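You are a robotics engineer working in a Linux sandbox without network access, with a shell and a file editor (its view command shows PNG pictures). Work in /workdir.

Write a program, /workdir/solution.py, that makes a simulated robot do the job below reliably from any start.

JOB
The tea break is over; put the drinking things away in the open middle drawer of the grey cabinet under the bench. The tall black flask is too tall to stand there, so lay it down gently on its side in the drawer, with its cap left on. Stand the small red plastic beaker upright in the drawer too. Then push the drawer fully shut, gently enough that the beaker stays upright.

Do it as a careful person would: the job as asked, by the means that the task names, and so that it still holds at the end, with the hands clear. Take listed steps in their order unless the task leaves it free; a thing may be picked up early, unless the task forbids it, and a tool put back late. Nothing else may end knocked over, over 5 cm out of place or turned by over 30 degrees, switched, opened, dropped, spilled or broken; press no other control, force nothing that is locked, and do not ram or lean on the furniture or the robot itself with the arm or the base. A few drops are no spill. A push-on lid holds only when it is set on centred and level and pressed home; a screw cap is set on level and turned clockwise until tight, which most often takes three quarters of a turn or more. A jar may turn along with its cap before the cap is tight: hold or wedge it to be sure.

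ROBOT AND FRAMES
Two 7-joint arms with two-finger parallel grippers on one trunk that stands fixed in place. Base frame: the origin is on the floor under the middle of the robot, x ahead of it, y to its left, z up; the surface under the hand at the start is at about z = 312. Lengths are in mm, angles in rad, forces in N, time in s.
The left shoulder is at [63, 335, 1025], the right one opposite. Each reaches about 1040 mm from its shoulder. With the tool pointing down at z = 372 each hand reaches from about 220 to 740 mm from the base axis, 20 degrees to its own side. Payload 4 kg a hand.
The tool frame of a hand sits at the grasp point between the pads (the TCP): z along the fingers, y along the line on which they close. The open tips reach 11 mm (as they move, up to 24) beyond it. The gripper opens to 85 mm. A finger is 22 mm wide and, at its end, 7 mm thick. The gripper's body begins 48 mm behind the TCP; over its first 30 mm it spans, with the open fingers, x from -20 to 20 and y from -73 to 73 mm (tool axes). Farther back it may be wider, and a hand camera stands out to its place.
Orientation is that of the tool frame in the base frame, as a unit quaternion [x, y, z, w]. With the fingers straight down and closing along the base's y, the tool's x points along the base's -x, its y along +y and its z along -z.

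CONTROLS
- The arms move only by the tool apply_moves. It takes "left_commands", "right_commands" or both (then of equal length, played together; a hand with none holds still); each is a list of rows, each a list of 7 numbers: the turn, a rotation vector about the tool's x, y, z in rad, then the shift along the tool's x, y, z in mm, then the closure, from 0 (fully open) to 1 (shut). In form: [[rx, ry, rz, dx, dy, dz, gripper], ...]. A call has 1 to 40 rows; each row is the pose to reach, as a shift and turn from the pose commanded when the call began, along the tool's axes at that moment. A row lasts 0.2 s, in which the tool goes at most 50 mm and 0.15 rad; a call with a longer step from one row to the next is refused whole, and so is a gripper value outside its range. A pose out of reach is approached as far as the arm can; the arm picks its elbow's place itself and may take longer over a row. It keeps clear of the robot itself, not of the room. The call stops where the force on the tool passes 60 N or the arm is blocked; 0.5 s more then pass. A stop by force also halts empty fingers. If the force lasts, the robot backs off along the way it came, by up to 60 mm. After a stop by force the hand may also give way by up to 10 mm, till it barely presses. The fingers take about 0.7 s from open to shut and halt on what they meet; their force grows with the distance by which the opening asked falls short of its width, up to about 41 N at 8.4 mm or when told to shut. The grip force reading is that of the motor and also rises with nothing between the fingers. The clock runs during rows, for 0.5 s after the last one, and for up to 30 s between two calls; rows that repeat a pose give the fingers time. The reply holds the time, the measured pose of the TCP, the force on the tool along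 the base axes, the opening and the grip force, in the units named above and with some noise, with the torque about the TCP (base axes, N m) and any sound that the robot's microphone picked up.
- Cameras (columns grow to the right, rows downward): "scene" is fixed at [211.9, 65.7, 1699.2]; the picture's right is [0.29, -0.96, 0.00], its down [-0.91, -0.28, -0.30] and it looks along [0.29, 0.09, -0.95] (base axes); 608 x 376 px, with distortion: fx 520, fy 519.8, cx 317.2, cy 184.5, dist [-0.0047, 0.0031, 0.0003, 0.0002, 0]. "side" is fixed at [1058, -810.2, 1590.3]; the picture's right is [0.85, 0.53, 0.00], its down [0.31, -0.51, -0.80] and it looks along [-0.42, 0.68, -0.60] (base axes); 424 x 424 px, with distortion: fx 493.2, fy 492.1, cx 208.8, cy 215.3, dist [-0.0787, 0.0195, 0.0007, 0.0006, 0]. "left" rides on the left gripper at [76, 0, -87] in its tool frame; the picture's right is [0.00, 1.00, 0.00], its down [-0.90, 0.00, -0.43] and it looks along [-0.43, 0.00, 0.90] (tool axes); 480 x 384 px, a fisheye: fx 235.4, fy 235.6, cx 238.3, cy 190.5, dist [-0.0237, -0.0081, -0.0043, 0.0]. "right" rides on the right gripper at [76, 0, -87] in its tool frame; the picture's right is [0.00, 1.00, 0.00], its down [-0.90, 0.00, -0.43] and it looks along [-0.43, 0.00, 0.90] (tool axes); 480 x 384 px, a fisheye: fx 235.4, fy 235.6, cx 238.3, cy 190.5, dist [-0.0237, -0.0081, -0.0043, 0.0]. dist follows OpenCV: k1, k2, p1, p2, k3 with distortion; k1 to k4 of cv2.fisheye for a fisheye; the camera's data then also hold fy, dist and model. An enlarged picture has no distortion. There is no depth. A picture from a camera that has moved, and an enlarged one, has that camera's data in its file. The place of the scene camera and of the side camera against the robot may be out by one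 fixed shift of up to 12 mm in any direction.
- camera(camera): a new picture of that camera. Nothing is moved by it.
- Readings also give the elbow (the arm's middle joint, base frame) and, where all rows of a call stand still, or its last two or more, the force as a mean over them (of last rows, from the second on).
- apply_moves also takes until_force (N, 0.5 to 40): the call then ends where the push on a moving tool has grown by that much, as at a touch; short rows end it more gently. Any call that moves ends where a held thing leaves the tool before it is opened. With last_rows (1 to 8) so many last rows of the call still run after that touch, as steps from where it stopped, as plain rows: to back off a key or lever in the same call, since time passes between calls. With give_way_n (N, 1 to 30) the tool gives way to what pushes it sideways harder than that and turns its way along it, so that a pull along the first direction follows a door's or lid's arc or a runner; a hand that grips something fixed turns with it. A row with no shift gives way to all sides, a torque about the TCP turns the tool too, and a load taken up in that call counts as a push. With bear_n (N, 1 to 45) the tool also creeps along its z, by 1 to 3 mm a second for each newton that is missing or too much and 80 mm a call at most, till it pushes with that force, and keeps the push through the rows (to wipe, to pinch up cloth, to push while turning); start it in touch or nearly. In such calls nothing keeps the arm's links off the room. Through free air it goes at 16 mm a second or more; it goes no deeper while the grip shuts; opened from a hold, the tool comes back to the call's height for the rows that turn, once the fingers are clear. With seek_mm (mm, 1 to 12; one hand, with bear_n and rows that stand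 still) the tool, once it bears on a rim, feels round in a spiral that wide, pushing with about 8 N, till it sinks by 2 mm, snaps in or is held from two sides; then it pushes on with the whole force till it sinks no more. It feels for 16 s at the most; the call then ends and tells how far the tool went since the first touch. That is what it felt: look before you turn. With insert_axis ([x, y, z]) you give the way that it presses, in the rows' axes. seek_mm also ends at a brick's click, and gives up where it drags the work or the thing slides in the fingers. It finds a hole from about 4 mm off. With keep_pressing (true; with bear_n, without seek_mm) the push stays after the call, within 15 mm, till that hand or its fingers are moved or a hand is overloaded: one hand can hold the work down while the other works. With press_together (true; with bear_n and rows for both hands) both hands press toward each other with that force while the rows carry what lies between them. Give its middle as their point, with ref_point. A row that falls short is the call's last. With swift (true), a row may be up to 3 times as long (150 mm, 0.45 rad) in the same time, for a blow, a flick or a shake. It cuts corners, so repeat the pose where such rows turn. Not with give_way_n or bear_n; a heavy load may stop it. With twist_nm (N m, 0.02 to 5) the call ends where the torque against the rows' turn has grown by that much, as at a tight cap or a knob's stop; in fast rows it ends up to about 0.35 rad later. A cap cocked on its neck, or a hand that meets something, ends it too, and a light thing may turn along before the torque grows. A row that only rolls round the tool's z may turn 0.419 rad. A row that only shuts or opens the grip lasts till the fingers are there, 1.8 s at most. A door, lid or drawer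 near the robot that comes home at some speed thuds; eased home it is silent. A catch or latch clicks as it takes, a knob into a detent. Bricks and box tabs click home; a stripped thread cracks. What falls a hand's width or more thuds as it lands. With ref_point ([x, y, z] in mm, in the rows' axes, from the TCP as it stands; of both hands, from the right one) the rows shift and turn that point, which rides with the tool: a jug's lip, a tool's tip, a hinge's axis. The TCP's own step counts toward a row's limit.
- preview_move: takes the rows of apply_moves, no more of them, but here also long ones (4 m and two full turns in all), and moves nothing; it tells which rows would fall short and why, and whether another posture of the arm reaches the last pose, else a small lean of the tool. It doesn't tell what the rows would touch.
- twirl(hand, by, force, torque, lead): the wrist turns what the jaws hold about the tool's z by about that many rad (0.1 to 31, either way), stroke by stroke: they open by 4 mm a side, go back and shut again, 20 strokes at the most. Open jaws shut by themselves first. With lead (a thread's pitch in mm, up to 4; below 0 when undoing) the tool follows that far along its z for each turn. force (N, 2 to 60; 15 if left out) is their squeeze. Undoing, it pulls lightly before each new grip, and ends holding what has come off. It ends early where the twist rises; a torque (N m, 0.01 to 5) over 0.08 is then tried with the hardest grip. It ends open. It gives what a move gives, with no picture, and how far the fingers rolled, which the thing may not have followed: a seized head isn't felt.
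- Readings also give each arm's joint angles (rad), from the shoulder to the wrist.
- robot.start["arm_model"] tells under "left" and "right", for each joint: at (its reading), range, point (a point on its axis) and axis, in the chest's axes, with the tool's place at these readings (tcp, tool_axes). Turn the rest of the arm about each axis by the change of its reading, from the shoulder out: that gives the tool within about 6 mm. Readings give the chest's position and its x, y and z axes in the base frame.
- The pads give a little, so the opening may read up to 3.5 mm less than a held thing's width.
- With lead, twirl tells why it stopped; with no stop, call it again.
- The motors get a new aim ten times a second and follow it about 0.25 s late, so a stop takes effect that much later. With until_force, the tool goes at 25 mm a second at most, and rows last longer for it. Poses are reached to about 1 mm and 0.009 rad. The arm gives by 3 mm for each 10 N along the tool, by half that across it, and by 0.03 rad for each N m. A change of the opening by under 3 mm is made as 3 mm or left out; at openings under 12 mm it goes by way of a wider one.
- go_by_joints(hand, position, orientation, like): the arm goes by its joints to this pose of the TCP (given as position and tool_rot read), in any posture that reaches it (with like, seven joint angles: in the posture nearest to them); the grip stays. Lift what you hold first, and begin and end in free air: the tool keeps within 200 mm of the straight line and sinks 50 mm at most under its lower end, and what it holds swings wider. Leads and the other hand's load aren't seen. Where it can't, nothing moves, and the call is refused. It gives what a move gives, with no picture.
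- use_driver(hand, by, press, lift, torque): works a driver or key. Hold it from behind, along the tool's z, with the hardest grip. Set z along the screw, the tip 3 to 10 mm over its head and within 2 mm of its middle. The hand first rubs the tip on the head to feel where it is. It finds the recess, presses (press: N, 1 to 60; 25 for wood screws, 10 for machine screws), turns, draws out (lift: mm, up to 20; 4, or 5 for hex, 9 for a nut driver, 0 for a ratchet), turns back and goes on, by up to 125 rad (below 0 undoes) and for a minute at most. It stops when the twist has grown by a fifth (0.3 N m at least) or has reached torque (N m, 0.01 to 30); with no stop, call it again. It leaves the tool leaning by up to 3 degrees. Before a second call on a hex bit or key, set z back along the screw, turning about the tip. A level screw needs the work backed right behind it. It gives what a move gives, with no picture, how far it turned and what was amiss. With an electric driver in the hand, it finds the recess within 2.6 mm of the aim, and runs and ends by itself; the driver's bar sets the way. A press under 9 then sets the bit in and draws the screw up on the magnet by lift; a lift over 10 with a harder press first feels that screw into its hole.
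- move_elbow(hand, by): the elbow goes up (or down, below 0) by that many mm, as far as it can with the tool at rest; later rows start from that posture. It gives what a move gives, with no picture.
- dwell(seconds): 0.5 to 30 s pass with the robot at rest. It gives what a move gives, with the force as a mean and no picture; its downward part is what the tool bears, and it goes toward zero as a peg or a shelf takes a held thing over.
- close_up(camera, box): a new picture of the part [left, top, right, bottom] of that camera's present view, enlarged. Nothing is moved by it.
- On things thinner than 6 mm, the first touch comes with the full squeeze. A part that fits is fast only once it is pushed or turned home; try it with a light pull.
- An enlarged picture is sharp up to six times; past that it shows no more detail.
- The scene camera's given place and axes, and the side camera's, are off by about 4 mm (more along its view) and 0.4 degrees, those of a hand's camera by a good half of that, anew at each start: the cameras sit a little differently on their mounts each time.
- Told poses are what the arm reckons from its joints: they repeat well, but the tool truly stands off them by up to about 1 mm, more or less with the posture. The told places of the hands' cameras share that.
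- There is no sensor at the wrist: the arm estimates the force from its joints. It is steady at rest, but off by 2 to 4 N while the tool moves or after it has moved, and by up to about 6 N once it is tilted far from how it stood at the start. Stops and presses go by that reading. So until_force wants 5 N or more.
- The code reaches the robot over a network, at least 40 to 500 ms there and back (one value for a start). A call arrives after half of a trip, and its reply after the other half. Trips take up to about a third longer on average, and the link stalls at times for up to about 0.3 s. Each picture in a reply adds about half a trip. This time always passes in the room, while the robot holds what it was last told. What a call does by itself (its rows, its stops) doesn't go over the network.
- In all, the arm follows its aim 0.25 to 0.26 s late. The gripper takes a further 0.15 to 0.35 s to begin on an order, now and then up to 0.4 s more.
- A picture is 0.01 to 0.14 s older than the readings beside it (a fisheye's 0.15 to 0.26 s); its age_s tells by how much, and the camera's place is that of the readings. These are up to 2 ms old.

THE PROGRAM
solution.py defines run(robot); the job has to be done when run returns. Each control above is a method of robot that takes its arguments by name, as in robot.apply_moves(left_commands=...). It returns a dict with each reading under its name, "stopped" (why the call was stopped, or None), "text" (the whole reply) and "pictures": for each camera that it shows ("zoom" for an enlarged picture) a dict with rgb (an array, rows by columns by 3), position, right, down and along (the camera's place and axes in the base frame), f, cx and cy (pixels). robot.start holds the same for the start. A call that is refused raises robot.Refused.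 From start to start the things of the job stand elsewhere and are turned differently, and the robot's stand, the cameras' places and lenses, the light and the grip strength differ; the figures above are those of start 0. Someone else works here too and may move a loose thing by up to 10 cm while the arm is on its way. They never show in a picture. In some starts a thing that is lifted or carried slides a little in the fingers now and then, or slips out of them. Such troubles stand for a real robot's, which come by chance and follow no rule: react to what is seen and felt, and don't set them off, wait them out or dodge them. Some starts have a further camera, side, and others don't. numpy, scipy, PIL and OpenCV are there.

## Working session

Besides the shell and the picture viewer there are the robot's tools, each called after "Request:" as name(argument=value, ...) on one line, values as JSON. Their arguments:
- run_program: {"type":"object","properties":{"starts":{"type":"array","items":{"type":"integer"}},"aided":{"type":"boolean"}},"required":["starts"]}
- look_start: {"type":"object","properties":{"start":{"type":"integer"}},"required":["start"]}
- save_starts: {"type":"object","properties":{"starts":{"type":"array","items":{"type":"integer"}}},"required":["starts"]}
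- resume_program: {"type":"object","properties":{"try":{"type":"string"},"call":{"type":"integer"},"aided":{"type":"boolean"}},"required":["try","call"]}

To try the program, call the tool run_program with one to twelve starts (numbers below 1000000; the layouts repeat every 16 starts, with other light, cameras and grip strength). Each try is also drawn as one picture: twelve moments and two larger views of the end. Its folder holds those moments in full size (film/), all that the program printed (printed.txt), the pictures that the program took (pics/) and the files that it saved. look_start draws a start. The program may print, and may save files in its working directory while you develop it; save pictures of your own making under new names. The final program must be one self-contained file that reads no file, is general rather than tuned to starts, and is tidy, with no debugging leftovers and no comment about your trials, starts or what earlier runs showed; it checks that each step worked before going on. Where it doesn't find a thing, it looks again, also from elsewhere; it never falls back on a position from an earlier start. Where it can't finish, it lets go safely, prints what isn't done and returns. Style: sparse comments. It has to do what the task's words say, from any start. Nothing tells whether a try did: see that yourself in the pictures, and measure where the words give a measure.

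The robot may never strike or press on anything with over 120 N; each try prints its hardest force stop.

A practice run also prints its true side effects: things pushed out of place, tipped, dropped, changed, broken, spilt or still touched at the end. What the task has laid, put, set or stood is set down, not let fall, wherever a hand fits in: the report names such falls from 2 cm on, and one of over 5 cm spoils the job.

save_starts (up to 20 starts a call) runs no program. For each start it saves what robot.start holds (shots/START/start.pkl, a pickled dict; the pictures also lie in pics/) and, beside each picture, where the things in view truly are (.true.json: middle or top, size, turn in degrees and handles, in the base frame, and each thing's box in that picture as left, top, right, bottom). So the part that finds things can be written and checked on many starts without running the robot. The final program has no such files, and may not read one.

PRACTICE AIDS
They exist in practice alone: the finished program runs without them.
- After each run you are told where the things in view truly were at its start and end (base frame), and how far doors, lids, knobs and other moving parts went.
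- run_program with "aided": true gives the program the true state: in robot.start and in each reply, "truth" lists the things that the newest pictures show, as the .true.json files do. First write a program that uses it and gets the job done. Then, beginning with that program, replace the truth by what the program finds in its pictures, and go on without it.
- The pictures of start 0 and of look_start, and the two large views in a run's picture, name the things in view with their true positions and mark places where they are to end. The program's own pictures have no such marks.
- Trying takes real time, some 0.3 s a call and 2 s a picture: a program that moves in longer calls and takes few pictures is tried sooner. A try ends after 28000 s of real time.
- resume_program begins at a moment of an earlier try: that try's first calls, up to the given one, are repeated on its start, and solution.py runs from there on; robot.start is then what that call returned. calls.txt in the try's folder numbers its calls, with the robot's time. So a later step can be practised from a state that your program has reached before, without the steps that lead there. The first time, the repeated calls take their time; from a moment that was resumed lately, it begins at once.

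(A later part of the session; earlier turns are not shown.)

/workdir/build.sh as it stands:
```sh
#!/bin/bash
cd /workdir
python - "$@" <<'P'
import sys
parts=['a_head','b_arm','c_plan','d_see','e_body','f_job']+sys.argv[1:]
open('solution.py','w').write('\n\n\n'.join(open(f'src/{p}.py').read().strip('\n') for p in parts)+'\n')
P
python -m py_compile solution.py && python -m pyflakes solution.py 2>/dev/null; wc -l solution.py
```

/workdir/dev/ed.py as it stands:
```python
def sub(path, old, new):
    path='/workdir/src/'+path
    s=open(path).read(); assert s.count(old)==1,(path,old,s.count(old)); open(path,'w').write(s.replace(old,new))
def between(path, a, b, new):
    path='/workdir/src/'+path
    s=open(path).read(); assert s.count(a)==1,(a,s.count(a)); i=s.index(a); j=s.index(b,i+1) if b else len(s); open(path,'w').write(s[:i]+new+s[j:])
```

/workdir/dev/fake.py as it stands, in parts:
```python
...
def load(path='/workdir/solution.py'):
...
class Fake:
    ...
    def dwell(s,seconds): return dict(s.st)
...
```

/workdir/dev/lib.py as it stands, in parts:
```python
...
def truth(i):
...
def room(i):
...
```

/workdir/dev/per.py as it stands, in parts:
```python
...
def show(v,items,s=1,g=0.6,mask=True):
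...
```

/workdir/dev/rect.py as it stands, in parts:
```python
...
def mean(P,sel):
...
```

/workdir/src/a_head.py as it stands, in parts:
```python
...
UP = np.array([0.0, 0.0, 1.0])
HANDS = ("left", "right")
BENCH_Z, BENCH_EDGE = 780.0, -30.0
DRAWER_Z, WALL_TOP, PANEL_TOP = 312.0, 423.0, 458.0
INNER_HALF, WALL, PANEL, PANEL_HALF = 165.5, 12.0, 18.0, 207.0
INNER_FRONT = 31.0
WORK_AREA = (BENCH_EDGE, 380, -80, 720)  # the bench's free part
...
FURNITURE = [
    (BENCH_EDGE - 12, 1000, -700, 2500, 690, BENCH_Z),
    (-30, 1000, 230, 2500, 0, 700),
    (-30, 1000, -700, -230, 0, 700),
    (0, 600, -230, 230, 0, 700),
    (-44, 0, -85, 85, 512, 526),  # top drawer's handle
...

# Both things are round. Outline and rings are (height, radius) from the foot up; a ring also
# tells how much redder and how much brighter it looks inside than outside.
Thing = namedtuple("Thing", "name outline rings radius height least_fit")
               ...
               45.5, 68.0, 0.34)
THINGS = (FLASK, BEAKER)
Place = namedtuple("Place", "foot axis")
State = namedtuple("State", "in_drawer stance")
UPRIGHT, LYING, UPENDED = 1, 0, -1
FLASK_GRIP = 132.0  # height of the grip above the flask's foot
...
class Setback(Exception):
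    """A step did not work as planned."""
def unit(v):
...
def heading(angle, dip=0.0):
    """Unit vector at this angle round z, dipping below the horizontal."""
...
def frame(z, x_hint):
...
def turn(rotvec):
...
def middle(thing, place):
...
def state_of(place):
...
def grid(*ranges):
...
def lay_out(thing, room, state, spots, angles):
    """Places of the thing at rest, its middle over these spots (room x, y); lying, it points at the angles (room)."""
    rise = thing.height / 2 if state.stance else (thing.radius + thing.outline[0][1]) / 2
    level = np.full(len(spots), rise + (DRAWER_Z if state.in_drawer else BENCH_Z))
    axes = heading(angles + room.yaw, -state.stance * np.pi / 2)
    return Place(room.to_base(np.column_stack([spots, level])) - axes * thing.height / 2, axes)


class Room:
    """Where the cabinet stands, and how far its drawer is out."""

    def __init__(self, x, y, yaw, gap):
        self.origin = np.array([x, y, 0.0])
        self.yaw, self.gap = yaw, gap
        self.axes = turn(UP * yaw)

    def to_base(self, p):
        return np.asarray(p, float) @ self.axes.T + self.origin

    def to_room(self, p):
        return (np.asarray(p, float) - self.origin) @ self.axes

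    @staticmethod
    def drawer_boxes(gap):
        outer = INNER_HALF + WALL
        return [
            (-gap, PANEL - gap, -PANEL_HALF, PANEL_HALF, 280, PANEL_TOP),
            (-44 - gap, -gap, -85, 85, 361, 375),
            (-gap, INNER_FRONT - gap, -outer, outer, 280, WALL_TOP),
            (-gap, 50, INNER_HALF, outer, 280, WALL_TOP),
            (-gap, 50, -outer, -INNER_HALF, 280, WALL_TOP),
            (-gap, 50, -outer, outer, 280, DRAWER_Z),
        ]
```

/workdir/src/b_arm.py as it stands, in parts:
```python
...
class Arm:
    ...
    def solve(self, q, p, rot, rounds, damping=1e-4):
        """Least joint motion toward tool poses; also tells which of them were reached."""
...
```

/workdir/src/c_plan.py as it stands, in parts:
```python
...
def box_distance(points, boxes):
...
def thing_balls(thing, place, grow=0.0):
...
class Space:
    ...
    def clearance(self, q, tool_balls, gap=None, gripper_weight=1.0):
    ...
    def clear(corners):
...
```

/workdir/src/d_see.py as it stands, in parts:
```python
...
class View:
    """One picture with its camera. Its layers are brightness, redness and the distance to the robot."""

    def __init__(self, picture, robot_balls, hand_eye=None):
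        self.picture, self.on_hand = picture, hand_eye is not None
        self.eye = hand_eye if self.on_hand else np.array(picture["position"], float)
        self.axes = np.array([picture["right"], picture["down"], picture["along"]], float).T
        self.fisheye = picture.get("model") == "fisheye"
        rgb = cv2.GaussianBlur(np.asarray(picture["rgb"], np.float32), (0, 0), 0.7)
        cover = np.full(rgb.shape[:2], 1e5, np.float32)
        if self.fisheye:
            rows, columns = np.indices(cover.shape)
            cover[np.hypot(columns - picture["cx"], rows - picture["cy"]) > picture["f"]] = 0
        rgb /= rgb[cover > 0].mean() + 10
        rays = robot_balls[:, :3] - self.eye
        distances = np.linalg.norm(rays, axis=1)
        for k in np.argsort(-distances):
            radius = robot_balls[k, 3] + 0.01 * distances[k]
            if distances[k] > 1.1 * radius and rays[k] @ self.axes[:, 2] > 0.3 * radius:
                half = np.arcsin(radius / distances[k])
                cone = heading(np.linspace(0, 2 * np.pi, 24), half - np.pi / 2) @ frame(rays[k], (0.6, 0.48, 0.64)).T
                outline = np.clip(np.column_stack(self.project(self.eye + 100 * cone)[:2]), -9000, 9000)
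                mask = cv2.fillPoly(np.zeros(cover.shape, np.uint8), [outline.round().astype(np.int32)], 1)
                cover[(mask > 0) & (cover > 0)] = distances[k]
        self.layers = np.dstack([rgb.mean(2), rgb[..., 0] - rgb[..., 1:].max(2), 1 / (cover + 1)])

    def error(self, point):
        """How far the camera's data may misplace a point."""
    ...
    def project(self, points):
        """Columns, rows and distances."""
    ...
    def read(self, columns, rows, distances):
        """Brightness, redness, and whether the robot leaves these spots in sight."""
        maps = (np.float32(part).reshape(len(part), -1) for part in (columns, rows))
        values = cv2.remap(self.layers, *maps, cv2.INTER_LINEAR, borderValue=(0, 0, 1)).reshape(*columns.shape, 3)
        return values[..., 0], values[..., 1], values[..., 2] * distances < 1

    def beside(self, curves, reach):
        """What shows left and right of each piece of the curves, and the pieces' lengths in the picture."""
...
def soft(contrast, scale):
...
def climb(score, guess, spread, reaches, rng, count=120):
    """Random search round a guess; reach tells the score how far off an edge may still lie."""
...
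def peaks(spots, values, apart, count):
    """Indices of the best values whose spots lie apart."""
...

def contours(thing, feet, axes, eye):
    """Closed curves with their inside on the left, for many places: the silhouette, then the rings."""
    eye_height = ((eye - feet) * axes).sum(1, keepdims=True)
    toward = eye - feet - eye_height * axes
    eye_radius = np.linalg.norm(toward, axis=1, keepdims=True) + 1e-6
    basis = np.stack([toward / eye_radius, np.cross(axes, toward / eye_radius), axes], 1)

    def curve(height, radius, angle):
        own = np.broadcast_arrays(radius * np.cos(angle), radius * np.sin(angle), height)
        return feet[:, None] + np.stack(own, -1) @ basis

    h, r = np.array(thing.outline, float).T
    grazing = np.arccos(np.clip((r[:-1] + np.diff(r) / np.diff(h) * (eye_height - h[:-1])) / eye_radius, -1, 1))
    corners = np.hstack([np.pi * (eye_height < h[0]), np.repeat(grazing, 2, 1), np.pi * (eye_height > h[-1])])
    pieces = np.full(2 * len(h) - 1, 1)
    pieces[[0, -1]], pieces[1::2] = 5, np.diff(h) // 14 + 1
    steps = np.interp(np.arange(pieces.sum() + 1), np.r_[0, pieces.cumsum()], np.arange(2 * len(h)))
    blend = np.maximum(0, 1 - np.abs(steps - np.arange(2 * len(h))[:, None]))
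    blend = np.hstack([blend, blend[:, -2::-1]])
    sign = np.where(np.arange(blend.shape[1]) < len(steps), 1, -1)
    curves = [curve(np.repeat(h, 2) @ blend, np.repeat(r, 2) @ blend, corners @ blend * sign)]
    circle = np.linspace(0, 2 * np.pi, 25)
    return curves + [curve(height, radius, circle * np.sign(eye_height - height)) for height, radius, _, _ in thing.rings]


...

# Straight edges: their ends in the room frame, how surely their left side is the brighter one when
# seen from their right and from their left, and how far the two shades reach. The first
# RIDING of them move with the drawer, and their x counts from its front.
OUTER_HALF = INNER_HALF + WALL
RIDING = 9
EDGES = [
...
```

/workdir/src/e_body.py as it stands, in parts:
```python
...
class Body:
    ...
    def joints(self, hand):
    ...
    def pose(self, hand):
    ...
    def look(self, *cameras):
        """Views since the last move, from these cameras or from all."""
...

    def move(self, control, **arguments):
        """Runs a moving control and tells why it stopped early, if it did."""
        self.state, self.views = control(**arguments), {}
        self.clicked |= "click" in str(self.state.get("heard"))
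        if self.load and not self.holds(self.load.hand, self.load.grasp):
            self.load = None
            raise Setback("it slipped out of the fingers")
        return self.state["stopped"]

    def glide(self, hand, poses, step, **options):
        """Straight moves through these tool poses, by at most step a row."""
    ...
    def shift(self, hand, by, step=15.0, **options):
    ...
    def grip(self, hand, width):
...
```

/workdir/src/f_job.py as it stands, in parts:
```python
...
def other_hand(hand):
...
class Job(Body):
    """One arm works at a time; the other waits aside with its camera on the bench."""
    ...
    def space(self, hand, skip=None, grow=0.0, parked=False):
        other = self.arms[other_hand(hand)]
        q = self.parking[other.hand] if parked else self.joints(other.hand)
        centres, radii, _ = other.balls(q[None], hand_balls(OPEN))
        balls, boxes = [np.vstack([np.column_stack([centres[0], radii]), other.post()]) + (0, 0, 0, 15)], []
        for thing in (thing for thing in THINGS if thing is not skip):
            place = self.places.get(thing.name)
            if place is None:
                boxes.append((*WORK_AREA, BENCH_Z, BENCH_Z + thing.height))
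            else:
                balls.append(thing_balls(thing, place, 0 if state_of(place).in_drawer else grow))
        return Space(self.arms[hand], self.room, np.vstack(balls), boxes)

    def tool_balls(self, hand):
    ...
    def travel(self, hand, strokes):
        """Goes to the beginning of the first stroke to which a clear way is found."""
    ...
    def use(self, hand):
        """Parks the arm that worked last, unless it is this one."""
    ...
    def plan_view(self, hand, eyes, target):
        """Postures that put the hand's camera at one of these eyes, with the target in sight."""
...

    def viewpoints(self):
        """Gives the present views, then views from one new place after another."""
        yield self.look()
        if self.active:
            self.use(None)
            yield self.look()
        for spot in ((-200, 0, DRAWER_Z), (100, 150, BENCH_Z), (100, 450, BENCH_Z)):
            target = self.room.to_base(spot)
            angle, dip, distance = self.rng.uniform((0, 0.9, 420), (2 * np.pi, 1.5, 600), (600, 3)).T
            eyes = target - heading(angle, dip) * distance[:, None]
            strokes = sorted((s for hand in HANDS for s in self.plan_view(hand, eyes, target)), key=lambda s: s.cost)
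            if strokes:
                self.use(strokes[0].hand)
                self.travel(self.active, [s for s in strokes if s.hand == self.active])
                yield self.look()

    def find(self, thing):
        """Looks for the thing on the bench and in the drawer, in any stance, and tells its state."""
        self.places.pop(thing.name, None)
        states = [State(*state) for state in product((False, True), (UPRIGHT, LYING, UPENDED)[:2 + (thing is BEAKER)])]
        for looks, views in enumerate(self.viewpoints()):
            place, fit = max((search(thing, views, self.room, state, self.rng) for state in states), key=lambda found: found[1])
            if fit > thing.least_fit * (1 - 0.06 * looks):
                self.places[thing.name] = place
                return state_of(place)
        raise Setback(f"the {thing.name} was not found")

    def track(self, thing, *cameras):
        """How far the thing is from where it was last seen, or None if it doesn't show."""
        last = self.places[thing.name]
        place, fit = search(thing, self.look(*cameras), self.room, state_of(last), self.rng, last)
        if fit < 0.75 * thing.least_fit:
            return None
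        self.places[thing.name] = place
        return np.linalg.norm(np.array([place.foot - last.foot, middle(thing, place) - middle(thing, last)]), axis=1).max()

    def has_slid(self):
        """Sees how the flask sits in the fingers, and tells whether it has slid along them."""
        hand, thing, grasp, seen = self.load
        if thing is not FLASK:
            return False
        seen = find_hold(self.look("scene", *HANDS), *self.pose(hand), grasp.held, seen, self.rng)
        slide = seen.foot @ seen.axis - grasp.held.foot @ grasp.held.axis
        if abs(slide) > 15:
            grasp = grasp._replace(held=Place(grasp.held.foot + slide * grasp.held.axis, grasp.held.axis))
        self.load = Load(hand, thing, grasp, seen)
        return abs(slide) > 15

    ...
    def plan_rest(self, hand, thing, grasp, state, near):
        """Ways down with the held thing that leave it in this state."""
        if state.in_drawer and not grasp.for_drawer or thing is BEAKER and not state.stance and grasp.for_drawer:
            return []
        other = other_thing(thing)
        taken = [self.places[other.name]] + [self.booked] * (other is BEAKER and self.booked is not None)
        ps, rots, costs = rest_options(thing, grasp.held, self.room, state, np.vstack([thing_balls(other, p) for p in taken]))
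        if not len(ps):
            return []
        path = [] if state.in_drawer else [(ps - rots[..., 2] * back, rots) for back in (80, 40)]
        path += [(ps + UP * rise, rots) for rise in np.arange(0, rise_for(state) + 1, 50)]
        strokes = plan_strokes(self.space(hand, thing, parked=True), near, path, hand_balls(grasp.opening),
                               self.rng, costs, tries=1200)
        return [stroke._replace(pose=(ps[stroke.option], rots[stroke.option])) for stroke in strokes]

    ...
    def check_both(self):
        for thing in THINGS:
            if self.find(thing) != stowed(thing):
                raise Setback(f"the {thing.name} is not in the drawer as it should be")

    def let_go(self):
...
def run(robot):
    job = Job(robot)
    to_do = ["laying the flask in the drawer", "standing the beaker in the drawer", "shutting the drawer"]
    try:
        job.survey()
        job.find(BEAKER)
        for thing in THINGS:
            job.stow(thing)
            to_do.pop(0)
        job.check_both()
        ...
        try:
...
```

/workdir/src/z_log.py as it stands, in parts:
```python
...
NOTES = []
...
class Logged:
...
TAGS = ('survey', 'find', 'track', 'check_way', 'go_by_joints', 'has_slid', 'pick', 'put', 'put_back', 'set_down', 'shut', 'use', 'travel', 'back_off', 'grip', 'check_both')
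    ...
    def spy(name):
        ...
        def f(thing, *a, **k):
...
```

```bash
cd /workdir; cp -r src src_ctx3; grep -n "radius\b\|least_fit\|outline\|rings" src/[a-f]_*.py | grep -v e_job0 | cut -c1-170; rm src/e_job0.py
cd dev; cat > e1.py <<'P'
from ed import *
between('a_head.py','# Both things are round.','THINGS = ','''Thing = namedtuple("Thing", "name radius height")
FLASK = Thing("flask", 34.3, 266.0)
BEAKER = Thing("beaker", 42.0, 68.0)
''')
sub('a_head.py','rise = thing.height / 2 if state.stance else (thing.radius + thing.outline[0][1]) / 2','rise = thing.height / 2 if state.stance else thing.radius')
sub('a_head.py','''    @staticmethod
    def drawer_boxes(gap):
        outer = INNER_HALF + WALL
''','''    def area(self, in_drawer):
        """Where the middle of a thing may be, as x0, x1, y0, y1."""
        return (INNER_FRONT + 30 - self.gap, 0, -135, 140) if in_drawer else WORK_AREA

    @staticmethod
    def drawer_boxes(gap):
        outer = OUTER_HALF
''')
sub('a_head.py','INNER_HALF, WALL, PANEL, PANEL_HALF = 165.5, 12.0, 18.0, 207.0','INNER_HALF, OUTER_HALF, PANEL, PANEL_HALF = 165.5, 177.5, 18.0, 207.0')
sub('d_see.py','OUTER_HALF = INNER_HALF + WALL\n','')
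sub('d_see.py','''        self.picture, self.on_hand = picture, hand_eye is not None
''','''        self.picture, self.balls, self.on_hand = picture, balls, hand_eye is not None
''')
s=open('/workdir/src/d_see.py').read().replace('robot_balls','balls'); open('/workdir/src/d_see.py','w').write(s)
sub('d_see.py','Its layers are brightness, redness and the distance to the robot.','Its layers are brightness, redness and the nearness of balls that hide things.')
sub('d_see.py','''        rgb /= rgb[cover > 0].mean() + 10
''','')
sub('d_see.py','''        self.layers = np.dstack([rgb.mean(2), rgb[..., 0] - rgb[..., 1:].max(2), 1 / (cover + 1)])
''','''        light = rgb.mean(2) / (rgb[cover != 0].mean() + 10)
        red = np.clip((rgb[..., 0] - rgb[..., 1:].max(2)) / (rgb[..., 0] + 10), 0, 0.8)
        self.layers = np.dstack([light, red, 1 / (cover + 1)])
''')
sub('d_see.py','Brightness, redness, and whether the robot leaves these spots in sight.','Brightness, redness, and whether these spots are in sight.')
between('d_see.py','def contours(','# Straight edges:','''FLASK_OUTLINE = np.array([(0, 34), (207, 34), (237, 23.2), (266, 23.7)])  # height and radius
LEAST_FLASK_FIT = 0.45


def flask_silhouettes(feet, axes, eye):
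    """Closed curves with their inside on the left, for many places."""
    eye_height = ((eye - feet) * axes).sum(1, keepdims=True)
    toward = eye - feet - eye_height * axes
    eye_radius = np.linalg.norm(toward, axis=1, keepdims=True) + 1e-6
    basis = np.stack([toward / eye_radius, np.cross(axes, toward / eye_radius), axes], 1)
    h, r = FLASK_OUTLINE.T
    grazing = np.arccos(np.clip((r[:-1] + np.diff(r) / np.diff(h) * (eye_height - h[:-1])) / eye_radius, -1, 1))
    corners = np.hstack([np.pi * (eye_height < h[0]), np.repeat(grazing, 2, 1), np.pi * (eye_height > h[-1])])
    pieces = np.full(2 * len(h) - 1, 1)
    pieces[[0, -1]], pieces[1::2] = 5, np.diff(h) // 14 + 1
    steps = np.interp(np.arange(pieces.sum() + 1), np.r_[0, pieces.cumsum()], np.arange(2 * len(h)))
    blend = np.maximum(0, 1 - np.abs(steps - np.arange(2 * len(h))[:, None]))
    blend = np.hstack([blend, blend[:, -2::-1]])
    angle = corners @ blend * np.where(np.arange(blend.shape[1]) < len(steps), 1, -1)
    height, radius = np.repeat(h, 2) @ blend, np.repeat(r, 2) @ blend
    own = np.broadcast_arrays(radius * np.cos(angle), radius * np.sin(angle), height)
    return feet[:, None] + np.stack(own, -1) @ basis


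def match_flask(view, feet, axes, reach):
    """How well the flask would fit the picture at each place, and which share of it is in sight."""
    curves = flask_silhouettes(feet, axes, view.eye)
    (light, _, inside), (light_out, _, outside), length = view.beside(curves, reach)
    deeper = view.beside(curves, max(reach, 9.0))[0][0]
    fit = soft(light_out - light, 0.15) * np.clip(1.6 - 2 * deeper, 0, 1)
    weight = np.sqrt(length)
    shown = weight * (inside & outside)
    return (fit * shown).sum(1) / (shown + 0.1 * weight).sum(1), shown.sum(1) / weight.sum(1)


def fit_flask(views, place, spread, reach, rng, axes=np.eye(3)):
    """The place near this one that fits the pictures best, and how well.

    spread gives the shifts along and the turns round axes that are tried.
    """
    centre = middle(FLASK, place)
    shares = np.array([match_flask(view, place.foot[None], place.axis[None], reach)[1][0] for view in views])
    weights = (shares > 0.2) * shares / np.array([view.error(centre) for view in views]) ** 2
    if not weights.any():
        return place, 0.0
    weights = weights / weights.sum()

    def places(trials):
        ways = turn(trials[:, 3:] @ axes.T) @ place.axis
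        return centre + trials[:, :3] @ axes.T - ways * FLASK.height / 2, ways

    def score(trials, reach):
        feet, ways = places(trials)
        return sum(weight * match_flask(view, feet, ways, max(reach, 0.4 * view.error(centre)))[0]
                   for view, weight in zip(views, weights) if weight > 0.02)

    ends = np.array([climb(score, np.zeros(6), spread, (first, 1.0), rng) for first in (reach, reach / 3)])
    fits = score(ends, 2.0)
    return Place(*(part[fits.argmax()] for part in places(ends))), float(fits.max())


def find_hold(views, p, rot, held, seen, rng):
    """The flask's place in the frame of the tool that holds it."""
    slides, tilts = grid(np.arange(-40, 121, 5), np.radians(np.arange(-42, 43, 3))).T
    axes = turn(np.outer(tilts, (0, 1, 0))) @ held.axis
    feet = -(FLASK_GRIP + slides)[:, None] * axes
    fits = sum(match_flask(view, p + feet @ rot.T, axes @ rot.T, 5.0)[0] / view.error(p) for view in views)
    found = [fit_flask(views, Place(p + rot @ foot, rot @ axis), (4, 1.5, 4, 0, 0.04, 0.01), 6.0, rng, rot)
             for foot, axis in (seen, (feet[fits.argmax()], axes[fits.argmax()]))]
    place, fit = found[found[1][1] > found[0][1] + 0.08]
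    return Place((place.foot - p) @ rot, place.axis @ rot) if fit > 0.35 else seen


def spots_to_try(room, in_drawer, step, near):
    x0, x1, y0, y1 = room.area(in_drawer)
    spots = grid(np.arange(x0, x1, step), np.arange(y0, y1, step))
    return spots if near is None else spots[np.linalg.norm(spots - room.to_room(near)[:2], axis=1) < 170]


def search_flask(views, room, state, rng, near=None):
    """The best place for the flask in this state, and how well it fits."""
    spots = spots_to_try(room, state.in_drawer, 9 if state.stance else 13, near and middle(FLASK, near))
    angles = np.radians(np.arange(0, 360, 360 if state.stance else 12))
    feet, axes = lay_out(FLASK, room, state, np.repeat(spots, len(angles), 0), np.tile(angles, len(spots)))
    values = np.zeros(len(feet))
    for view, part in product(views, np.array_split(np.arange(len(feet)), len(feet) // 2000 + 1)):
        fit, shown = match_flask(view, feet[part], axes[part], 8.0 if state.stance and view.on_hand else 12.0)
        values[part] += fit * np.sqrt(shown)
    guesses = [Place(feet[k], axes[k]) for k in peaks(feet, values, 30, 3)] + [near] * (near is not None)
    spread = (7, 7, 0, 0, 0, 0 if state.stance else 0.1)
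    return max((fit_flask(views, guess, spread, 10.0, rng) for guess in guesses), key=lambda found: found[1])


# The beaker's wall flares by FLARE per mm of height; its radii are given as at the foot. Its lip is pale.
FLARE, OUTSIDE, MOUTH, LIP, LIP_HEIGHT = 0.07, 38.6, 35.2, 40.0, 57.0
STANCES = (UPRIGHT, LYING, UPENDED)
LEAST_BEAKER_FIT = 0.72


def red_spots(views, room, levels, near=None):
    """Where the beaker's middle may be, the likeliest first."""
    spots = [spots_to_try(room, in_drawer, 8, near) for in_drawer in levels]
    spots = np.vstack([middle(BEAKER, lay_out(BEAKER, room, State(in_drawer, UPRIGHT), part, 0 * part[:, 0]))
                       for in_drawer, part in zip(levels, spots)])
    probes = np.vstack([radius * heading(np.arange(12) * np.pi / 6) for radius in (14, 34, 80)])
    values = np.zeros(len(spots))
    for view in views:
        _, red, shown = view.read(*view.project(spots[:, None] + probes))
        values += (red * shown) @ np.repeat((0.5, 0.5, -1), 12) / 12
    return [spots[k] for k in peaks(spots, values, 90, 2) if values[k] > 0.12]


def beaker_parts(feet, axes, eye, rays):
    """For each place and each ray: whether it meets the red part, whether the lip, and how squarely."""
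    start, axes, top = np.float32(eye - feet), np.float32(axes), BEAKER.height
    height, rise = (start * axes).sum(1, keepdims=True), axes @ rays.T + 1e-9
    a, b = np.maximum(1 - rise ** 2, 1e-6), start @ rays.T - height * rise
    c = (start ** 2).sum(1, keepdims=True) - height ** 2

    def least_radius(low, high):
        h = np.clip(height - b / a * rise, low, high)
        t = (h - height) / rise
        return np.sqrt(np.abs(c + t * (2 * b + a * t))) - FLARE * h

    into_mouth = (height > top) & (least_radius(top, top) < MOUTH)
    before_lip = into_mouth | (height < LIP_HEIGHT) & (least_radius(0, LIP_HEIGHT) < OUTSIDE)
    lip = (least_radius(LIP_HEIGHT, top) < LIP) & ~before_lip
    floor = (least_radius(0, 0) < OUTSIDE) & (into_mouth | (height < 0))
    facing = np.where(floor, np.abs(rise), np.sqrt(np.maximum(0, a - (a * c - b * b) / BEAKER.radius ** 2)))
    return (least_radius(0, top) < OUTSIDE) & ~lip, lip, facing


def patch(view, room, centre):
    """Rays that reach the surroundings of this point, their brightness and redness, and the share of its core in sight."""
    offsets = grid(*[np.arange(-76, 76, 2.5)] * 2)
    offsets = offsets[np.hypot(*offsets.T) < 76]
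    points = centre + offsets @ frame(centre - view.eye, (0.6, 0.48, 0.64))[:, :2].T
    light, red, shown = (part[0] for part in view.read(*view.project(points[None])))
    rays = unit(points - view.eye)
    if centre[2] < WALL_TOP:
        crossings = view.eye + rays[:, None] / rays[:, None, 2:] * (np.c_[[WALL_TOP, PANEL_TOP, BENCH_Z]] - view.eye[2])
        free = box_distance(room.to_room(crossings), FURNITURE[:1] + room.drawer_boxes(room.gap))
        shown &= free.min(1) > view.error(centre)
    return np.float32(rays[shown]), light[shown], red[shown], shown[np.hypot(*offsets.T) < 48].mean()


def fit_beaker(view, room, centre, rng):
    """For each stance, the place near this point that fits the picture best, and how well; None if too little shows."""
    rays, light, red, share = patch(view, room, centre)
    if share < 0.55:
        return None
    in_drawer = centre[2] < WALL_TOP
    red = red - red.mean()
    pale = np.clip(light / np.percentile(light, 75), 0.9, 1.6) * (not in_drawer)
    found = []
    for stance in STANCES:
        def places(trials):
            return lay_out(BEAKER, room, State(in_drawer, stance), trials[:, :2], trials[:, 2])

        def score(trials, _=None):
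            body, lip, facing = beaker_parts(*places(trials), view.eye, rays)
            # Seen at a slant, the glossy wall mirrors its surroundings; in the drawer these are white.
            model = body * np.minimum(0.75, (0.05 if in_drawer else 0.3) + 0.85 * facing) + lip * np.float32(0.1)
            misfit = ((model - model.mean(1, keepdims=True) - red) ** 2).sum(1) / (red @ red + 0.002 * len(red))
            return 1 - misfit + 0.3 * (lip @ (pale - pale.mean())) / (lip.sum(1) + 60)

        x, y, _ = room.to_room(centre)
        shifts = np.arange(-16, 17, 8)
        trials = grid(x + shifts, y + shifts, np.radians(np.arange(0, 360, 360 if stance else 30)))
        ends = np.array([climb(score, trials[k], (5, 5, 0.2), (1, 1), rng, 40)
                         for k in peaks(heading(trials[:, 2]), score(trials), 0.9, 2)])
        fits = score(ends)
        found.append((Place(*(part[fits.argmax()] for part in places(ends))), float(fits.max())))
    return found


''')
sub('e_body.py','''    def move(self, control''','''    def enlarge(self, camera, centre, balls):
        """An enlarged view of the surroundings of this point; the balls hide things, as the robot does."""
        view, = self.look(camera)
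        ring = heading(np.arange(8) * np.pi / 4) @ frame(centre - view.eye, (0.6, 0.48, 0.64)).T
        corners = np.column_stack(view.project(centre + 90 * ring)[:2])
        box = np.clip([corners.min(0), corners.max(0) + 1], 0, view.layers.shape[1::-1]).astype(int)
        picture = self.robot.close_up(camera=camera, box=box.ravel().tolist())["pictures"]["zoom"]
        return View(picture, np.vstack([view.balls, *balls]), view.eye if view.on_hand else None)

    def move(self, control''')
between('f_job.py','    def viewpoints(self):','    def has_slid(','''    def viewpoints(self):
        """Yields where the arms stand, then after bringing a camera to one new place after another."""
        yield
        if self.active:
            self.use(None)
            yield
        for spot in ((-200, 0, DRAWER_Z), (100, 150, BENCH_Z), (100, 450, BENCH_Z)) * 2:
            target = self.room.to_base(spot)
            angle, dip, distance = self.rng.uniform((0, 0.9, 420), (2 * np.pi, 1.5, 600), (600, 3)).T
            eyes = target - heading(angle, dip) * distance[:, None]
            strokes = sorted((s for hand in HANDS for s in self.plan_view(hand, eyes, target)), key=lambda s: s.cost)
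            if strokes:
                self.use(strokes[0].hand)
                self.travel(self.active, [s for s in strokes if s.hand == self.active])
                yield

    def see_flask(self, cameras, last, ease):
        states = [state_of(last)] if last else map(State._make, product((False, True), (UPRIGHT, LYING)))
        found = [search_flask(self.look(*cameras), self.room, state, self.rng, last) for state in states]
        place, fit = max(found, key=lambda pair: pair[1])
        return place if fit > LEAST_FLASK_FIT * (1 - 0.25 * ease) else None

    def see_beaker(self, cameras, last, ease):
        views = dict(zip(cameras, self.look(*cameras)))
        levels = [state_of(last).in_drawer] if last else [False, True]
        flask = [thing_balls(FLASK, self.places[FLASK])] if FLASK in self.places else []
        for centre in red_spots(views.values(), self.room, levels, last and middle(BEAKER, last)):
            results = []
            for camera in sorted(views, key=lambda camera: views[camera].error(centre)):
                if len(results) < 2 and patch(views[camera], self.room, centre)[3] > 0.55:
                    found = fit_beaker(self.enlarge(camera, centre, flask), self.room, centre, self.rng)
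                    if found and max(fit for _, fit in found) > LEAST_BEAKER_FIT * (1 - 0.1 * ease):
                        results.append(found)
            if results:
                fits = np.mean([[fit for _, fit in found] for found in results], 0)
                fits += 0.06 * (np.array(STANCES) == (last and state_of(last).stance))
                if np.diff(np.sort(fits))[-1] > 0.05 * (1 - ease):
                    return results[0][fits.argmax()][0]
        return None

    def see(self, thing, cameras, last=None, ease=0.0):
        """The thing's place, near the last one if that is given, or None; ease, up to 1, accepts a poorer fit."""
        place = (self.see_flask if thing is FLASK else self.see_beaker)(cameras, last, ease)
        if place:
            self.places[thing] = place
        return place

    def find(self, thing):
        """Looks for the thing on the bench and in the drawer, in any stance, and tells its state."""
        self.places.pop(thing, None)
        for looks, _ in enumerate(self.viewpoints()):
            if self.see(thing, self.cameras, ease=min(1, looks / 4)):
                return state_of(self.places[thing])
        raise Setback(f"the {thing.name} was not found")

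    def track(self, thing, *cameras):
        """How far the thing is from where it was last seen, or None if it doesn't show."""
        last = self.places[thing]
        place = self.see(thing, cameras, last, 1.0)
        return place and max(np.linalg.norm(place.foot - last.foot), np.linalg.norm(middle(thing, place) - middle(thing, last)))

''')
s=open('/workdir/src/f_job.py').read().replace('places.get(thing.name)','places.get(thing)').replace('places[thing.name]','places[thing]').replace('places[other.name]','places[other]')
s=s.replace('''        job.find(BEAKER)
        for thing in THINGS:
''','''        for thing in THINGS:
            job.find(thing)
        for thing in THINGS:
''')
open('/workdir/src/f_job.py','w').write(s)
P
python e1.py; cd ..; ./build.sh; grep -n "\.name" src/f_job.py
```

```text
src/a_head.py:44:# Both things are round. Outline and rings are (height, radius) from the foot up; a ring also
src/a_head.py:46:Thing = namedtuple("Thing", "name outline rings radius height least_fit")
src/a_head.py:104:    rise = thing.height / 2 if state.stance else (thing.radius + thing.outline[0][1]) / 2
src/b_arm.py:4:    """Balls (x, y, z, radius) that cover the wrist, its cameras and the gripper, in the tool frame."""
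src/b_arm.py:73:        return np.array([[*self.points[0, :2], shoulder[2] - drop, radius]
src/b_arm.py:74:                         for drop, radius in ((0, 78), (70, 66), (140, 56), (210, 58))])
src/d_see.py:20:            radius = robot_balls[k, 3] + 0.01 * distances[k]
src/d_see.py:21:            if distances[k] > 1.1 * radius and rays[k] @ self.axes[:, 2] > 0.3 * radius:
src/d_see.py:22:                half = np.arcsin(radius / distances[k])
src/d_see.py:24:                outline = np.clip(np.column_stack(self.project(self.eye + 100 * cone)[:2]), -9000, 9000)
src/d_see.py:25:                mask = cv2.fillPoly(np.zeros(cover.shape, np.uint8), [outline.round().astype(np.int32)], 1)
src/d_see.py:85:# Straight pieces of one half of the open gripper's outline as its camera sees it, in the tool frame.
src/d_see.py:110:    """Closed curves with their inside on the left, for many places: the silhouette, then the rings."""
src/d_see.py:113:    eye_radius = np.linalg.norm(toward, axis=1, keepdims=True) + 1e-6
src/d_see.py:114:    basis = np.stack([toward / eye_radius, np.cross(axes, toward / eye_radius), axes], 1)
src/d_see.py:116:    def curve(height, radius, angle):
src/d_see.py:117:        own = np.broadcast_arrays(radius * np.cos(angle), radius * np.sin(angle), height)
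src/d_see.py:120:    h, r = np.array(thing.outline, float).T
src/d_see.py:121:    grazing = np.arccos(np.clip((r[:-1] + np.diff(r) / np.diff(h) * (eye_height - h[:-1])) / eye_radius, -1, 1))
src/d_see.py:131:    return curves + [curve(height, radius, circle * np.sign(eye_height - height)) for height, radius, _, _ in thing.rings]
src/d_see.py:137:    cues = [(1, 0)] + [ring[2:] for ring in thing.rings]
src/d_see.py:275:    probes = np.vstack([radius * heading(np.arange(12) * np.pi / 6) for radius in (60, 130, 310)])
src/f_job.py:145:            if fit > thing.least_fit * (1 - 0.06 * looks):
src/f_job.py:154:        if fit < 0.75 * thing.least_fit:
1349 solution.py
176:        raise Setback(f"the {thing.name} was not found")
311:                print(f"The {thing.name} needs another go: {setback}.")
314:        raise Setback(f"the {thing.name} could not be put in the drawer")
359:                raise Setback(f"the {thing.name} is not in the drawer as it should be")
```

```bash
cd /workdir/dev; cat > e2.py <<'P'
from ed import *
between('z_log.py','    def spy(name):','    exec(open_inject','''    def note(thing, place, text):
        who = [f.function for f in inspect.stack(0)[1:8]]
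        t = R.truth.get('black flask' if thing is FLASK else 'red beaker')
        head = f"{len(R.log)} {'/'.join(w for w in who[::-1] if w in TAGS)} {thing.name}"
        if place is None:
            return NOTES.append(f"{head} NONE {text}")
        e = (middle(thing, place) - t['centre']).round(0) if t else middle(thing, place).round(0)
        tilt = np.degrees(np.arccos(np.clip(place.axis[2], -1, 1)))
        bad = t and (np.linalg.norm(e) > 25 or abs(tilt - t['tilt']) > 25)
        NOTES.append(f"{head} {[int(v) for v in state_of(place)]} {text} err {e} tilt {tilt:.0f}/{t and t['tilt']} {'BAD' if bad else ''}")

    _see, _fit, _search, _slid = Job.see, fit_beaker, search_flask, Job.has_slid
    FITS = []

    def see(self, thing, *a, **k):
        FITS.clear(); t0 = time.process_time()
        place = _see(self, thing, *a, **k)
        note(thing, place, f"fits {FITS} t {time.process_time() - t0:.1f}")
        return place

    def fit(*a):
        found = _fit(*a)
        FITS.append(found and [round(f, 2) for _, f in found])
        return found

    def search(*a):
        found = _search(*a)
        FITS.append(round(found[1], 2))
        return found

    def slid(self):
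        result = _slid(self)
        if self.load.thing is FLASK:
            p, rot = self.pose(self.load.hand)
            note(FLASK, Place(p + rot @ self.load.seen.foot, rot @ self.load.seen.axis), f"slid {result}")
        return result
    Job.see, Job.has_slid = see, slid
    globals().update(fit_beaker=fit, search_flask=search)
''')
P
python e2.py; cat > ../src/y_drop.py <<'P'
open_inject = '''
WHAT = {WHAT}
_follow = Job.follow
def follow(self, hand, route):
    rng = np.random.default_rng(int(abs(self.robot.start['right_position'][0]) * 10 + abs(self.robot.start['left_position'][1]) * 1000))
    if not self.load or self.load.thing.name not in WHAT or hasattr(self, 'dropped_' + self.load.thing.name):
        yield from _follow(self, hand, route)
        return
    thing = self.load.thing
    where = rng.choice(WHAT[thing.name])
    steps = _follow(self, hand, route)
    if where == 'drawer':
        yield from steps
        self.shift(hand, UP * -130)
    elif where == 'way':
        for _ in zip(range(rng.integers(1, 5)), steps):
            yield
    else:
        p = self.room.to_room(self.pose(hand)[0])
        self.shift(hand, self.room.axes @ (rng.uniform(80, 170) - p[0], rng.uniform(-40, 40), 0))
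    if where != 'way':
        p, rot = self.pose(hand)
        space = self.space(hand, thing)
        for _ in range(60):
            new = turn(heading(rng.uniform(0, 6.28)) * rng.uniform(0.6, 1.0)) @ rot
            q, ok = self.arms[hand].solve(self.joints(hand)[None], p, new, 12)
            if ok[0] and space.clearance(q, self.tool_balls(hand))[0] > 5 and np.abs(q - self.joints(hand)).max() < 1.3:
                self.glide(hand, [(p, new)], 10)
                break
    setattr(self, 'dropped_' + thing.name, True)
    opening, self.load = self.load.grasp.opening, None
    self.grip(hand, opening if thing is FLASK else 50)
    self.robot.dwell(seconds=2)
    self.robot.camera(camera='scene'); self.robot.camera(camera=other_hand(hand))
    t = self.robot.truth['black flask' if thing is FLASK else 'red beaker']
    print('DROP', thing.name, where, self.room.to_room(t['centre']).round(0), 'tilt', t['tilt'], 'yaw', t['yaw'] - 45)
    raise Setback('rig drop')
Job.follow = follow
'''.replace('{WHAT}', repr(DROPS))
P
cd ..; echo "DROPS = {'beaker': ['bench', 'bench', 'drawer']}" > src/y_b.py; ./build.sh z_log y_b y_drop
```

```text
1480 solution.py
```

Request:
run_program(starts=[74,75,76,77,78,79], aided=true)

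```text
start 74: the program ran to its end; ended at 371 s after 266 calls; force stops 0; side effects: red beaker tipped; red beaker was let fall 5 cm into its place; picture: runs/018_start74/film.png
truly, at the start (base frame, mm): black flask middle [499.0, 252.0, 911.0], turned -12.0 degrees; middle grey cabinet drawer inside top [639.0, -97.0, 312.0], turned -45.0 degrees; red beaker middle [664.0, 379.0, 814.0], turned 92.0 degrees; middle grey cabinet drawer middle [593.0, -142.0, 348.0], slid to 400.0 (shut 0.0, open 455.0); flask cap middle [499.0, 252.0, 1035.0], turned -12.0 degrees; ribbed case lid middle [656.0, 600.0, 844.0], turned 63.0 degrees
truly, at the end (base frame, mm): black flask middle [628.0, -188.0, 346.0], turned -45.0 degrees; middle grey cabinet drawer inside top [639.0, -97.0, 312.0], turned -45.0 degrees; red beaker middle [544.0, 203.0, 822.0], turned 146.0 degrees; middle grey cabinet drawer middle [593.0, -142.0, 348.0], slid to 400.0 (shut 0.0, open 455.0); ribbed case lid middle [555.0, 652.0, 869.0], turned 45.0 degrees; card case middle [555.0, 652.0, 866.0], turned 45.0 degrees; ribbed case lid middle [553.0, 654.0, 844.0], turned 49.0 degrees; ribbed case lid middle [506.0, 743.0, 844.0], turned 37.0 degrees
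truly, parts that move: middle grey cabinet drawer slides from 0 (shut) to 455 (open) mm: 400 at the start, 400 to 400 on the way, 400 at the end; top grey cabinet drawer slides from 0 (shut) to 455 (open) mm: 0 at the start, 0 to 0 on the way, 0 at the end
The beaker needs another go: it is not where it was.
The beaker needs another go: it is not where it was.
DROP beaker bench [  9. 279. 822.] tilt 88 yaw 101.0
The beaker needs another go: rig drop.
The beaker needs another go: it is not where it was.
The beaker needs another go: it is not where it was.
The beaker needs another go: it is not where it was.
The beaker needs another go: it is not where it was.
The beaker needs another go: it is not where it was.
The beaker needs another go: it is not where it was.
The beaker needs another go: it is not where it was.
Not done: standing the beaker in the drawer, shutting the drawer (the beaker could not be put in the drawer).

start 75: the program ran to its end; ended at 389 s after 187 calls; force stops 0; side effects: none; picture: runs/018_start75/film.png
truly, at the start (base frame, mm): black flask middle [897.0, 1.0, 911.0], turned -29.0 degrees; middle grey cabinet drawer inside top [504.0, -179.0, 312.0], turned -135.0 degrees; red beaker middle [817.0, -154.0, 814.0], turned -83.0 degrees; middle grey cabinet drawer middle [459.0, -133.0, 348.0], slid to 400.0 (shut 0.0, open 455.0); ribbed case lid middle [593.0, -545.0, 831.0], turned -43.0 degrees; card case middle [593.0, -545.0, 828.0], turned -43.0 degrees; ribbed case lid middle [594.0, -544.0, 806.0], turned -45.0 degrees; finished case crate middle [474.0, -587.0, 865.0], turned -135.0 degrees; card case middle [594.0, -544.0, 803.0], turned -45.0 degrees; ribbed case lid middle [528.0, -611.0, 806.0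], turned -42.0 degrees; card case middle [528.0, -611.0, 803.0], turned -42.0 degrees
truly, at the end (base frame, mm): black flask middle [674.0, -475.0, 346.0], turned -135.0 degrees; red beaker middle [854.0, -420.0, 346.0], turned -140.0 degrees; middle grey cabinet drawer middle [742.0, -416.0, 348.0], slid to -0.0 (shut 0.0, open 455.0); finished case crate middle [474.0, -587.0, 865.0], turned -135.0 degrees; top grey cabinet drawer middle [744.0, -419.0, 503.0], slid to 0.0 (shut 0.0, open 455.0); ribbed case lid middle [528.0, -611.0, 806.0], turned -42.0 degrees; card case middle [528.0, -611.0, 803.0], turned -42.0 degrees; ribbed case lid middle [593.0, -545.0, 831.0], turned -43.0 degrees; card case middle [593.0, -545.0, 828.0], turned -43.0 degrees
truly, parts that move: middle grey cabinet drawer slides from 0 (shut) to 455 (open) mm: 400 at the start, 0 to 400 on the way, -0 at the end; top grey cabinet drawer slides from 0 (shut) to 455 (open) mm: 0 at the start, 0 to 0 on the way, 0 at the end; bottom grey cabinet drawer slides from 0 (shut) to 455 (open) mm: 0 at the start, 0 to 0 on the way, 0 at the end
DROP beaker bench [ 89. 256. 814.] tilt 0 yaw -132.0
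The beaker needs another go: rig drop.
The flask and the beaker are in the drawer, and the drawer is shut.

start 76: the program ran to its end; ended at 422 s after 202 calls; force stops 0; side effects: none; picture: runs/018_start76/film.png
truly, at the start (base frame, mm): black flask middle [486.0, 350.0, 911.0], turned 82.0 degrees; middle grey cabinet drawer inside top [639.0, -97.0, 312.0], turned -45.0 degrees; red beaker middle [621.0, 199.0, 814.0], turned 54.0 degrees; middle grey cabinet drawer middle [593.0, -142.0, 348.0], slid to 400.0 (shut 0.0, open 455.0); flask cap middle [486.0, 349.0, 1035.0], turned 82.0 degrees
truly, at the end (base frame, mm): black flask middle [916.0, 91.0, 346.0], turned -45.0 degrees; red beaker middle [753.0, 132.0, 346.0], turned -74.0 degrees; middle grey cabinet drawer middle [876.0, 141.0, 348.0], slid to -0.0 (shut 0.0, open 455.0); top grey cabinet drawer middle [879.0, 144.0, 503.0], slid to 0.0 (shut 0.0, open 455.0); ribbed case lid middle [555.0, 652.0, 869.0], turned 45.0 degrees; card case middle [555.0, 652.0, 866.0], turned 45.0 degrees; ribbed case lid middle [553.0, 654.0, 844.0], turned 49.0 degrees; ribbed case lid middle [506.0, 743.0, 844.0], turned 37.0 degrees
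truly, parts that move: middle grey cabinet drawer slides from 0 (shut) to 455 (open) mm: 400 at the start, 0 to 400 on the way, -0 at the end; top grey cabinet drawer slides from 0 (shut) to 455 (open) mm: 0 at the start, 0 to 0 on the way, 0 at the end; bottom grey cabinet drawer slides from 0 (shut) to 455 (open) mm: 0 at the start, 0 to 0 on the way, 0 at the end
The beaker needs another go: it is not where it was.
DROP beaker bench [143. 291. 814.] tilt 0 yaw 15.0
The beaker needs another go: rig drop.
The flask and the beaker are in the drawer, and the drawer is shut.

start 77: the program ran to its end; ended at 613 s after 310 calls; force stops 0; side effects: none; picture: runs/018_start77/film.png
truly, at the start (base frame, mm): black flask middle [636.0, 327.0, 911.0], turned -56.0 degrees; middle grey cabinet drawer inside top [603.0, -61.0, 312.0], turned -45.0 degrees; red beaker middle [726.0, 96.0, 814.0], turned -132.0 degrees; middle grey cabinet drawer middle [558.0, -107.0, 348.0], slid to 400.0 (shut 0.0, open 455.0); flask cap middle [636.0, 327.0, 1035.0], turned -56.0 degrees
truly, at the end (base frame, mm): black flask middle [878.0, 119.0, 346.0], turned -45.0 degrees; red beaker middle [846.0, 291.0, 346.0], turned -65.0 degrees; middle grey cabinet drawer middle [840.0, 176.0, 348.0], slid to -0.0 (shut 0.0, open 455.0); top grey cabinet drawer middle [843.0, 179.0, 503.0], slid to 0.0 (shut 0.0, open 455.0); ribbed case lid middle [519.0, 688.0, 869.0], turned 45.0 degrees; card case middle [519.0, 688.0, 866.0], turned 45.0 degrees; ribbed case lid middle [518.0, 690.0, 844.0], turned 49.0 degrees; card case middle [518.0, 690.0, 841.0], turned 49.0 degrees; ribbed case lid middle [470.0, 778.0, 844.0], turned 37.0 degrees
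truly, parts that move: middle grey cabinet drawer slides from 0 (shut) to 455 (open) mm: 400 at the start, 0 to 400 on the way, -0 at the end; top grey cabinet drawer slides from 0 (shut) to 455 (open) mm: 0 at the start, 0 to 0 on the way, 0 at the end; bottom grey cabinet drawer slides from 0 (shut) to 455 (open) mm: 0 at the start, 0 to 0 on the way, 0 at the end
The flask needs another go: it slid in the fingers.
The flask needs another go: it slid in the fingers.
DROP beaker bench [216.  30. 814.] tilt 0 yaw -166.0
The beaker needs another go: rig drop.
  216 put/travel 407.3 stopped in row 4 (left hand): the held thing left the tool; the commanded pose is now the measured one None
The beaker needs another go: it slipped out of the fingers.
The beaker needs another go: it is not where it was.
The flask and the beaker are in the drawer, and the drawer is shut.

start 78: the program ran to its end; ended at 424 s after 240 calls; force stops 0; side effects: none; picture: runs/018_start78/film.png
truly, at the start (base frame, mm): black flask middle [377.0, 367.0, 911.0], turned 148.0 degrees; middle grey cabinet drawer inside top [568.0, -26.0, 312.0], turned -45.0 degrees; red beaker middle [717.0, 293.0, 814.0], turned 62.0 degrees; middle grey cabinet drawer middle [522.0, -71.0, 348.0], slid to 400.0 (shut 0.0, open 455.0); flask cap middle [377.0, 367.0, 1035.0], turned 148.0 degrees
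truly, at the end (base frame, mm): black flask middle [843.0, 154.0, 346.0], turned 135.0 degrees; red beaker middle [683.0, 198.0, 346.0], turned -1.0 degrees; middle grey cabinet drawer middle [805.0, 212.0, 348.0], slid to -0.0 (shut 0.0, open 455.0); top grey cabinet drawer middle [808.0, 214.0, 503.0], slid to 0.0 (shut 0.0, open 455.0); ribbed case lid middle [484.0, 723.0, 869.0], turned 45.0 degrees; card case middle [484.0, 723.0, 866.0], turned 45.0 degrees; ribbed case lid middle [482.0, 725.0, 844.0], turned 49.0 degrees; card case middle [482.0, 725.0, 841.0], turned 49.0 degrees; ribbed case lid middle [486.0, 726.0, 819.0], turned 45.0 degrees
truly, parts that move: middle grey cabinet drawer slides from 0 (shut) to 455 (open) mm: 400 at the start, 0 to 400 on the way, -0 at the end; top grey cabinet drawer slides from 0 (shut) to 455 (open) mm: 0 at the start, 0 to 0 on the way, 0 at the end; bottom grey cabinet drawer slides from 0 (shut) to 455 (open) mm: 0 at the start, 0 to 0 on the way, 0 at the end
DROP beaker bench [-27.  65. 821.] tilt 90 yaw -96.0
The beaker needs another go: rig drop.
The beaker needs another go: it is not where it was.
The beaker needs another go: it is not where it was.
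The flask and the beaker are in the drawer, and the drawer is shut.

start 79: the program ran to its end; ended at 379 s after 208 calls; force stops 0; side effects: none; picture: runs/018_start79/film.png
truly, at the start (base frame, mm): black flask middle [268.0, 587.0, 911.0], turned 83.0 degrees; middle grey cabinet drawer inside top [520.0, 433.0, 312.0], turned 0.0 degrees; red beaker middle [492.0, 671.0, 814.0], turned -47.0 degrees; middle grey cabinet drawer middle [520.0, 369.0, 348.0], slid to 400.0 (shut 0.0, open 455.0); flask cap middle [268.0, 587.0, 1035.0], turned 83.0 degrees
truly, at the end (base frame, mm): black flask middle [453.0, 762.0, 346.0], turned 0.0 degrees; red beaker middle [596.0, 736.0, 346.0], turned -89.0 degrees; middle grey cabinet drawer middle [520.0, 769.0, 348.0], slid to -0.0 (shut 0.0, open 455.0); top grey cabinet drawer middle [520.0, 773.0, 503.0], slid to 0.0 (shut 0.0, open 455.0)
truly, parts that move: middle grey cabinet drawer slides from 0 (shut) to 455 (open) mm: 400 at the start, 0 to 400 on the way, -0 at the end; top grey cabinet drawer slides from 0 (shut) to 455 (open) mm: 0 at the start, 0 to 0 on the way, 0 at the end; bottom grey cabinet drawer slides from 0 (shut) to 455 (open) mm: 0 at the start, 0 to 0 on the way, 0 at the end
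The flask needs another go: it slid in the fingers.
DROP beaker bench [102. -48. 814.] tilt 0 yaw -78.0
The beaker needs another go: rig drop.
The flask and the beaker are in the drawer, and the drawer is shut.
```

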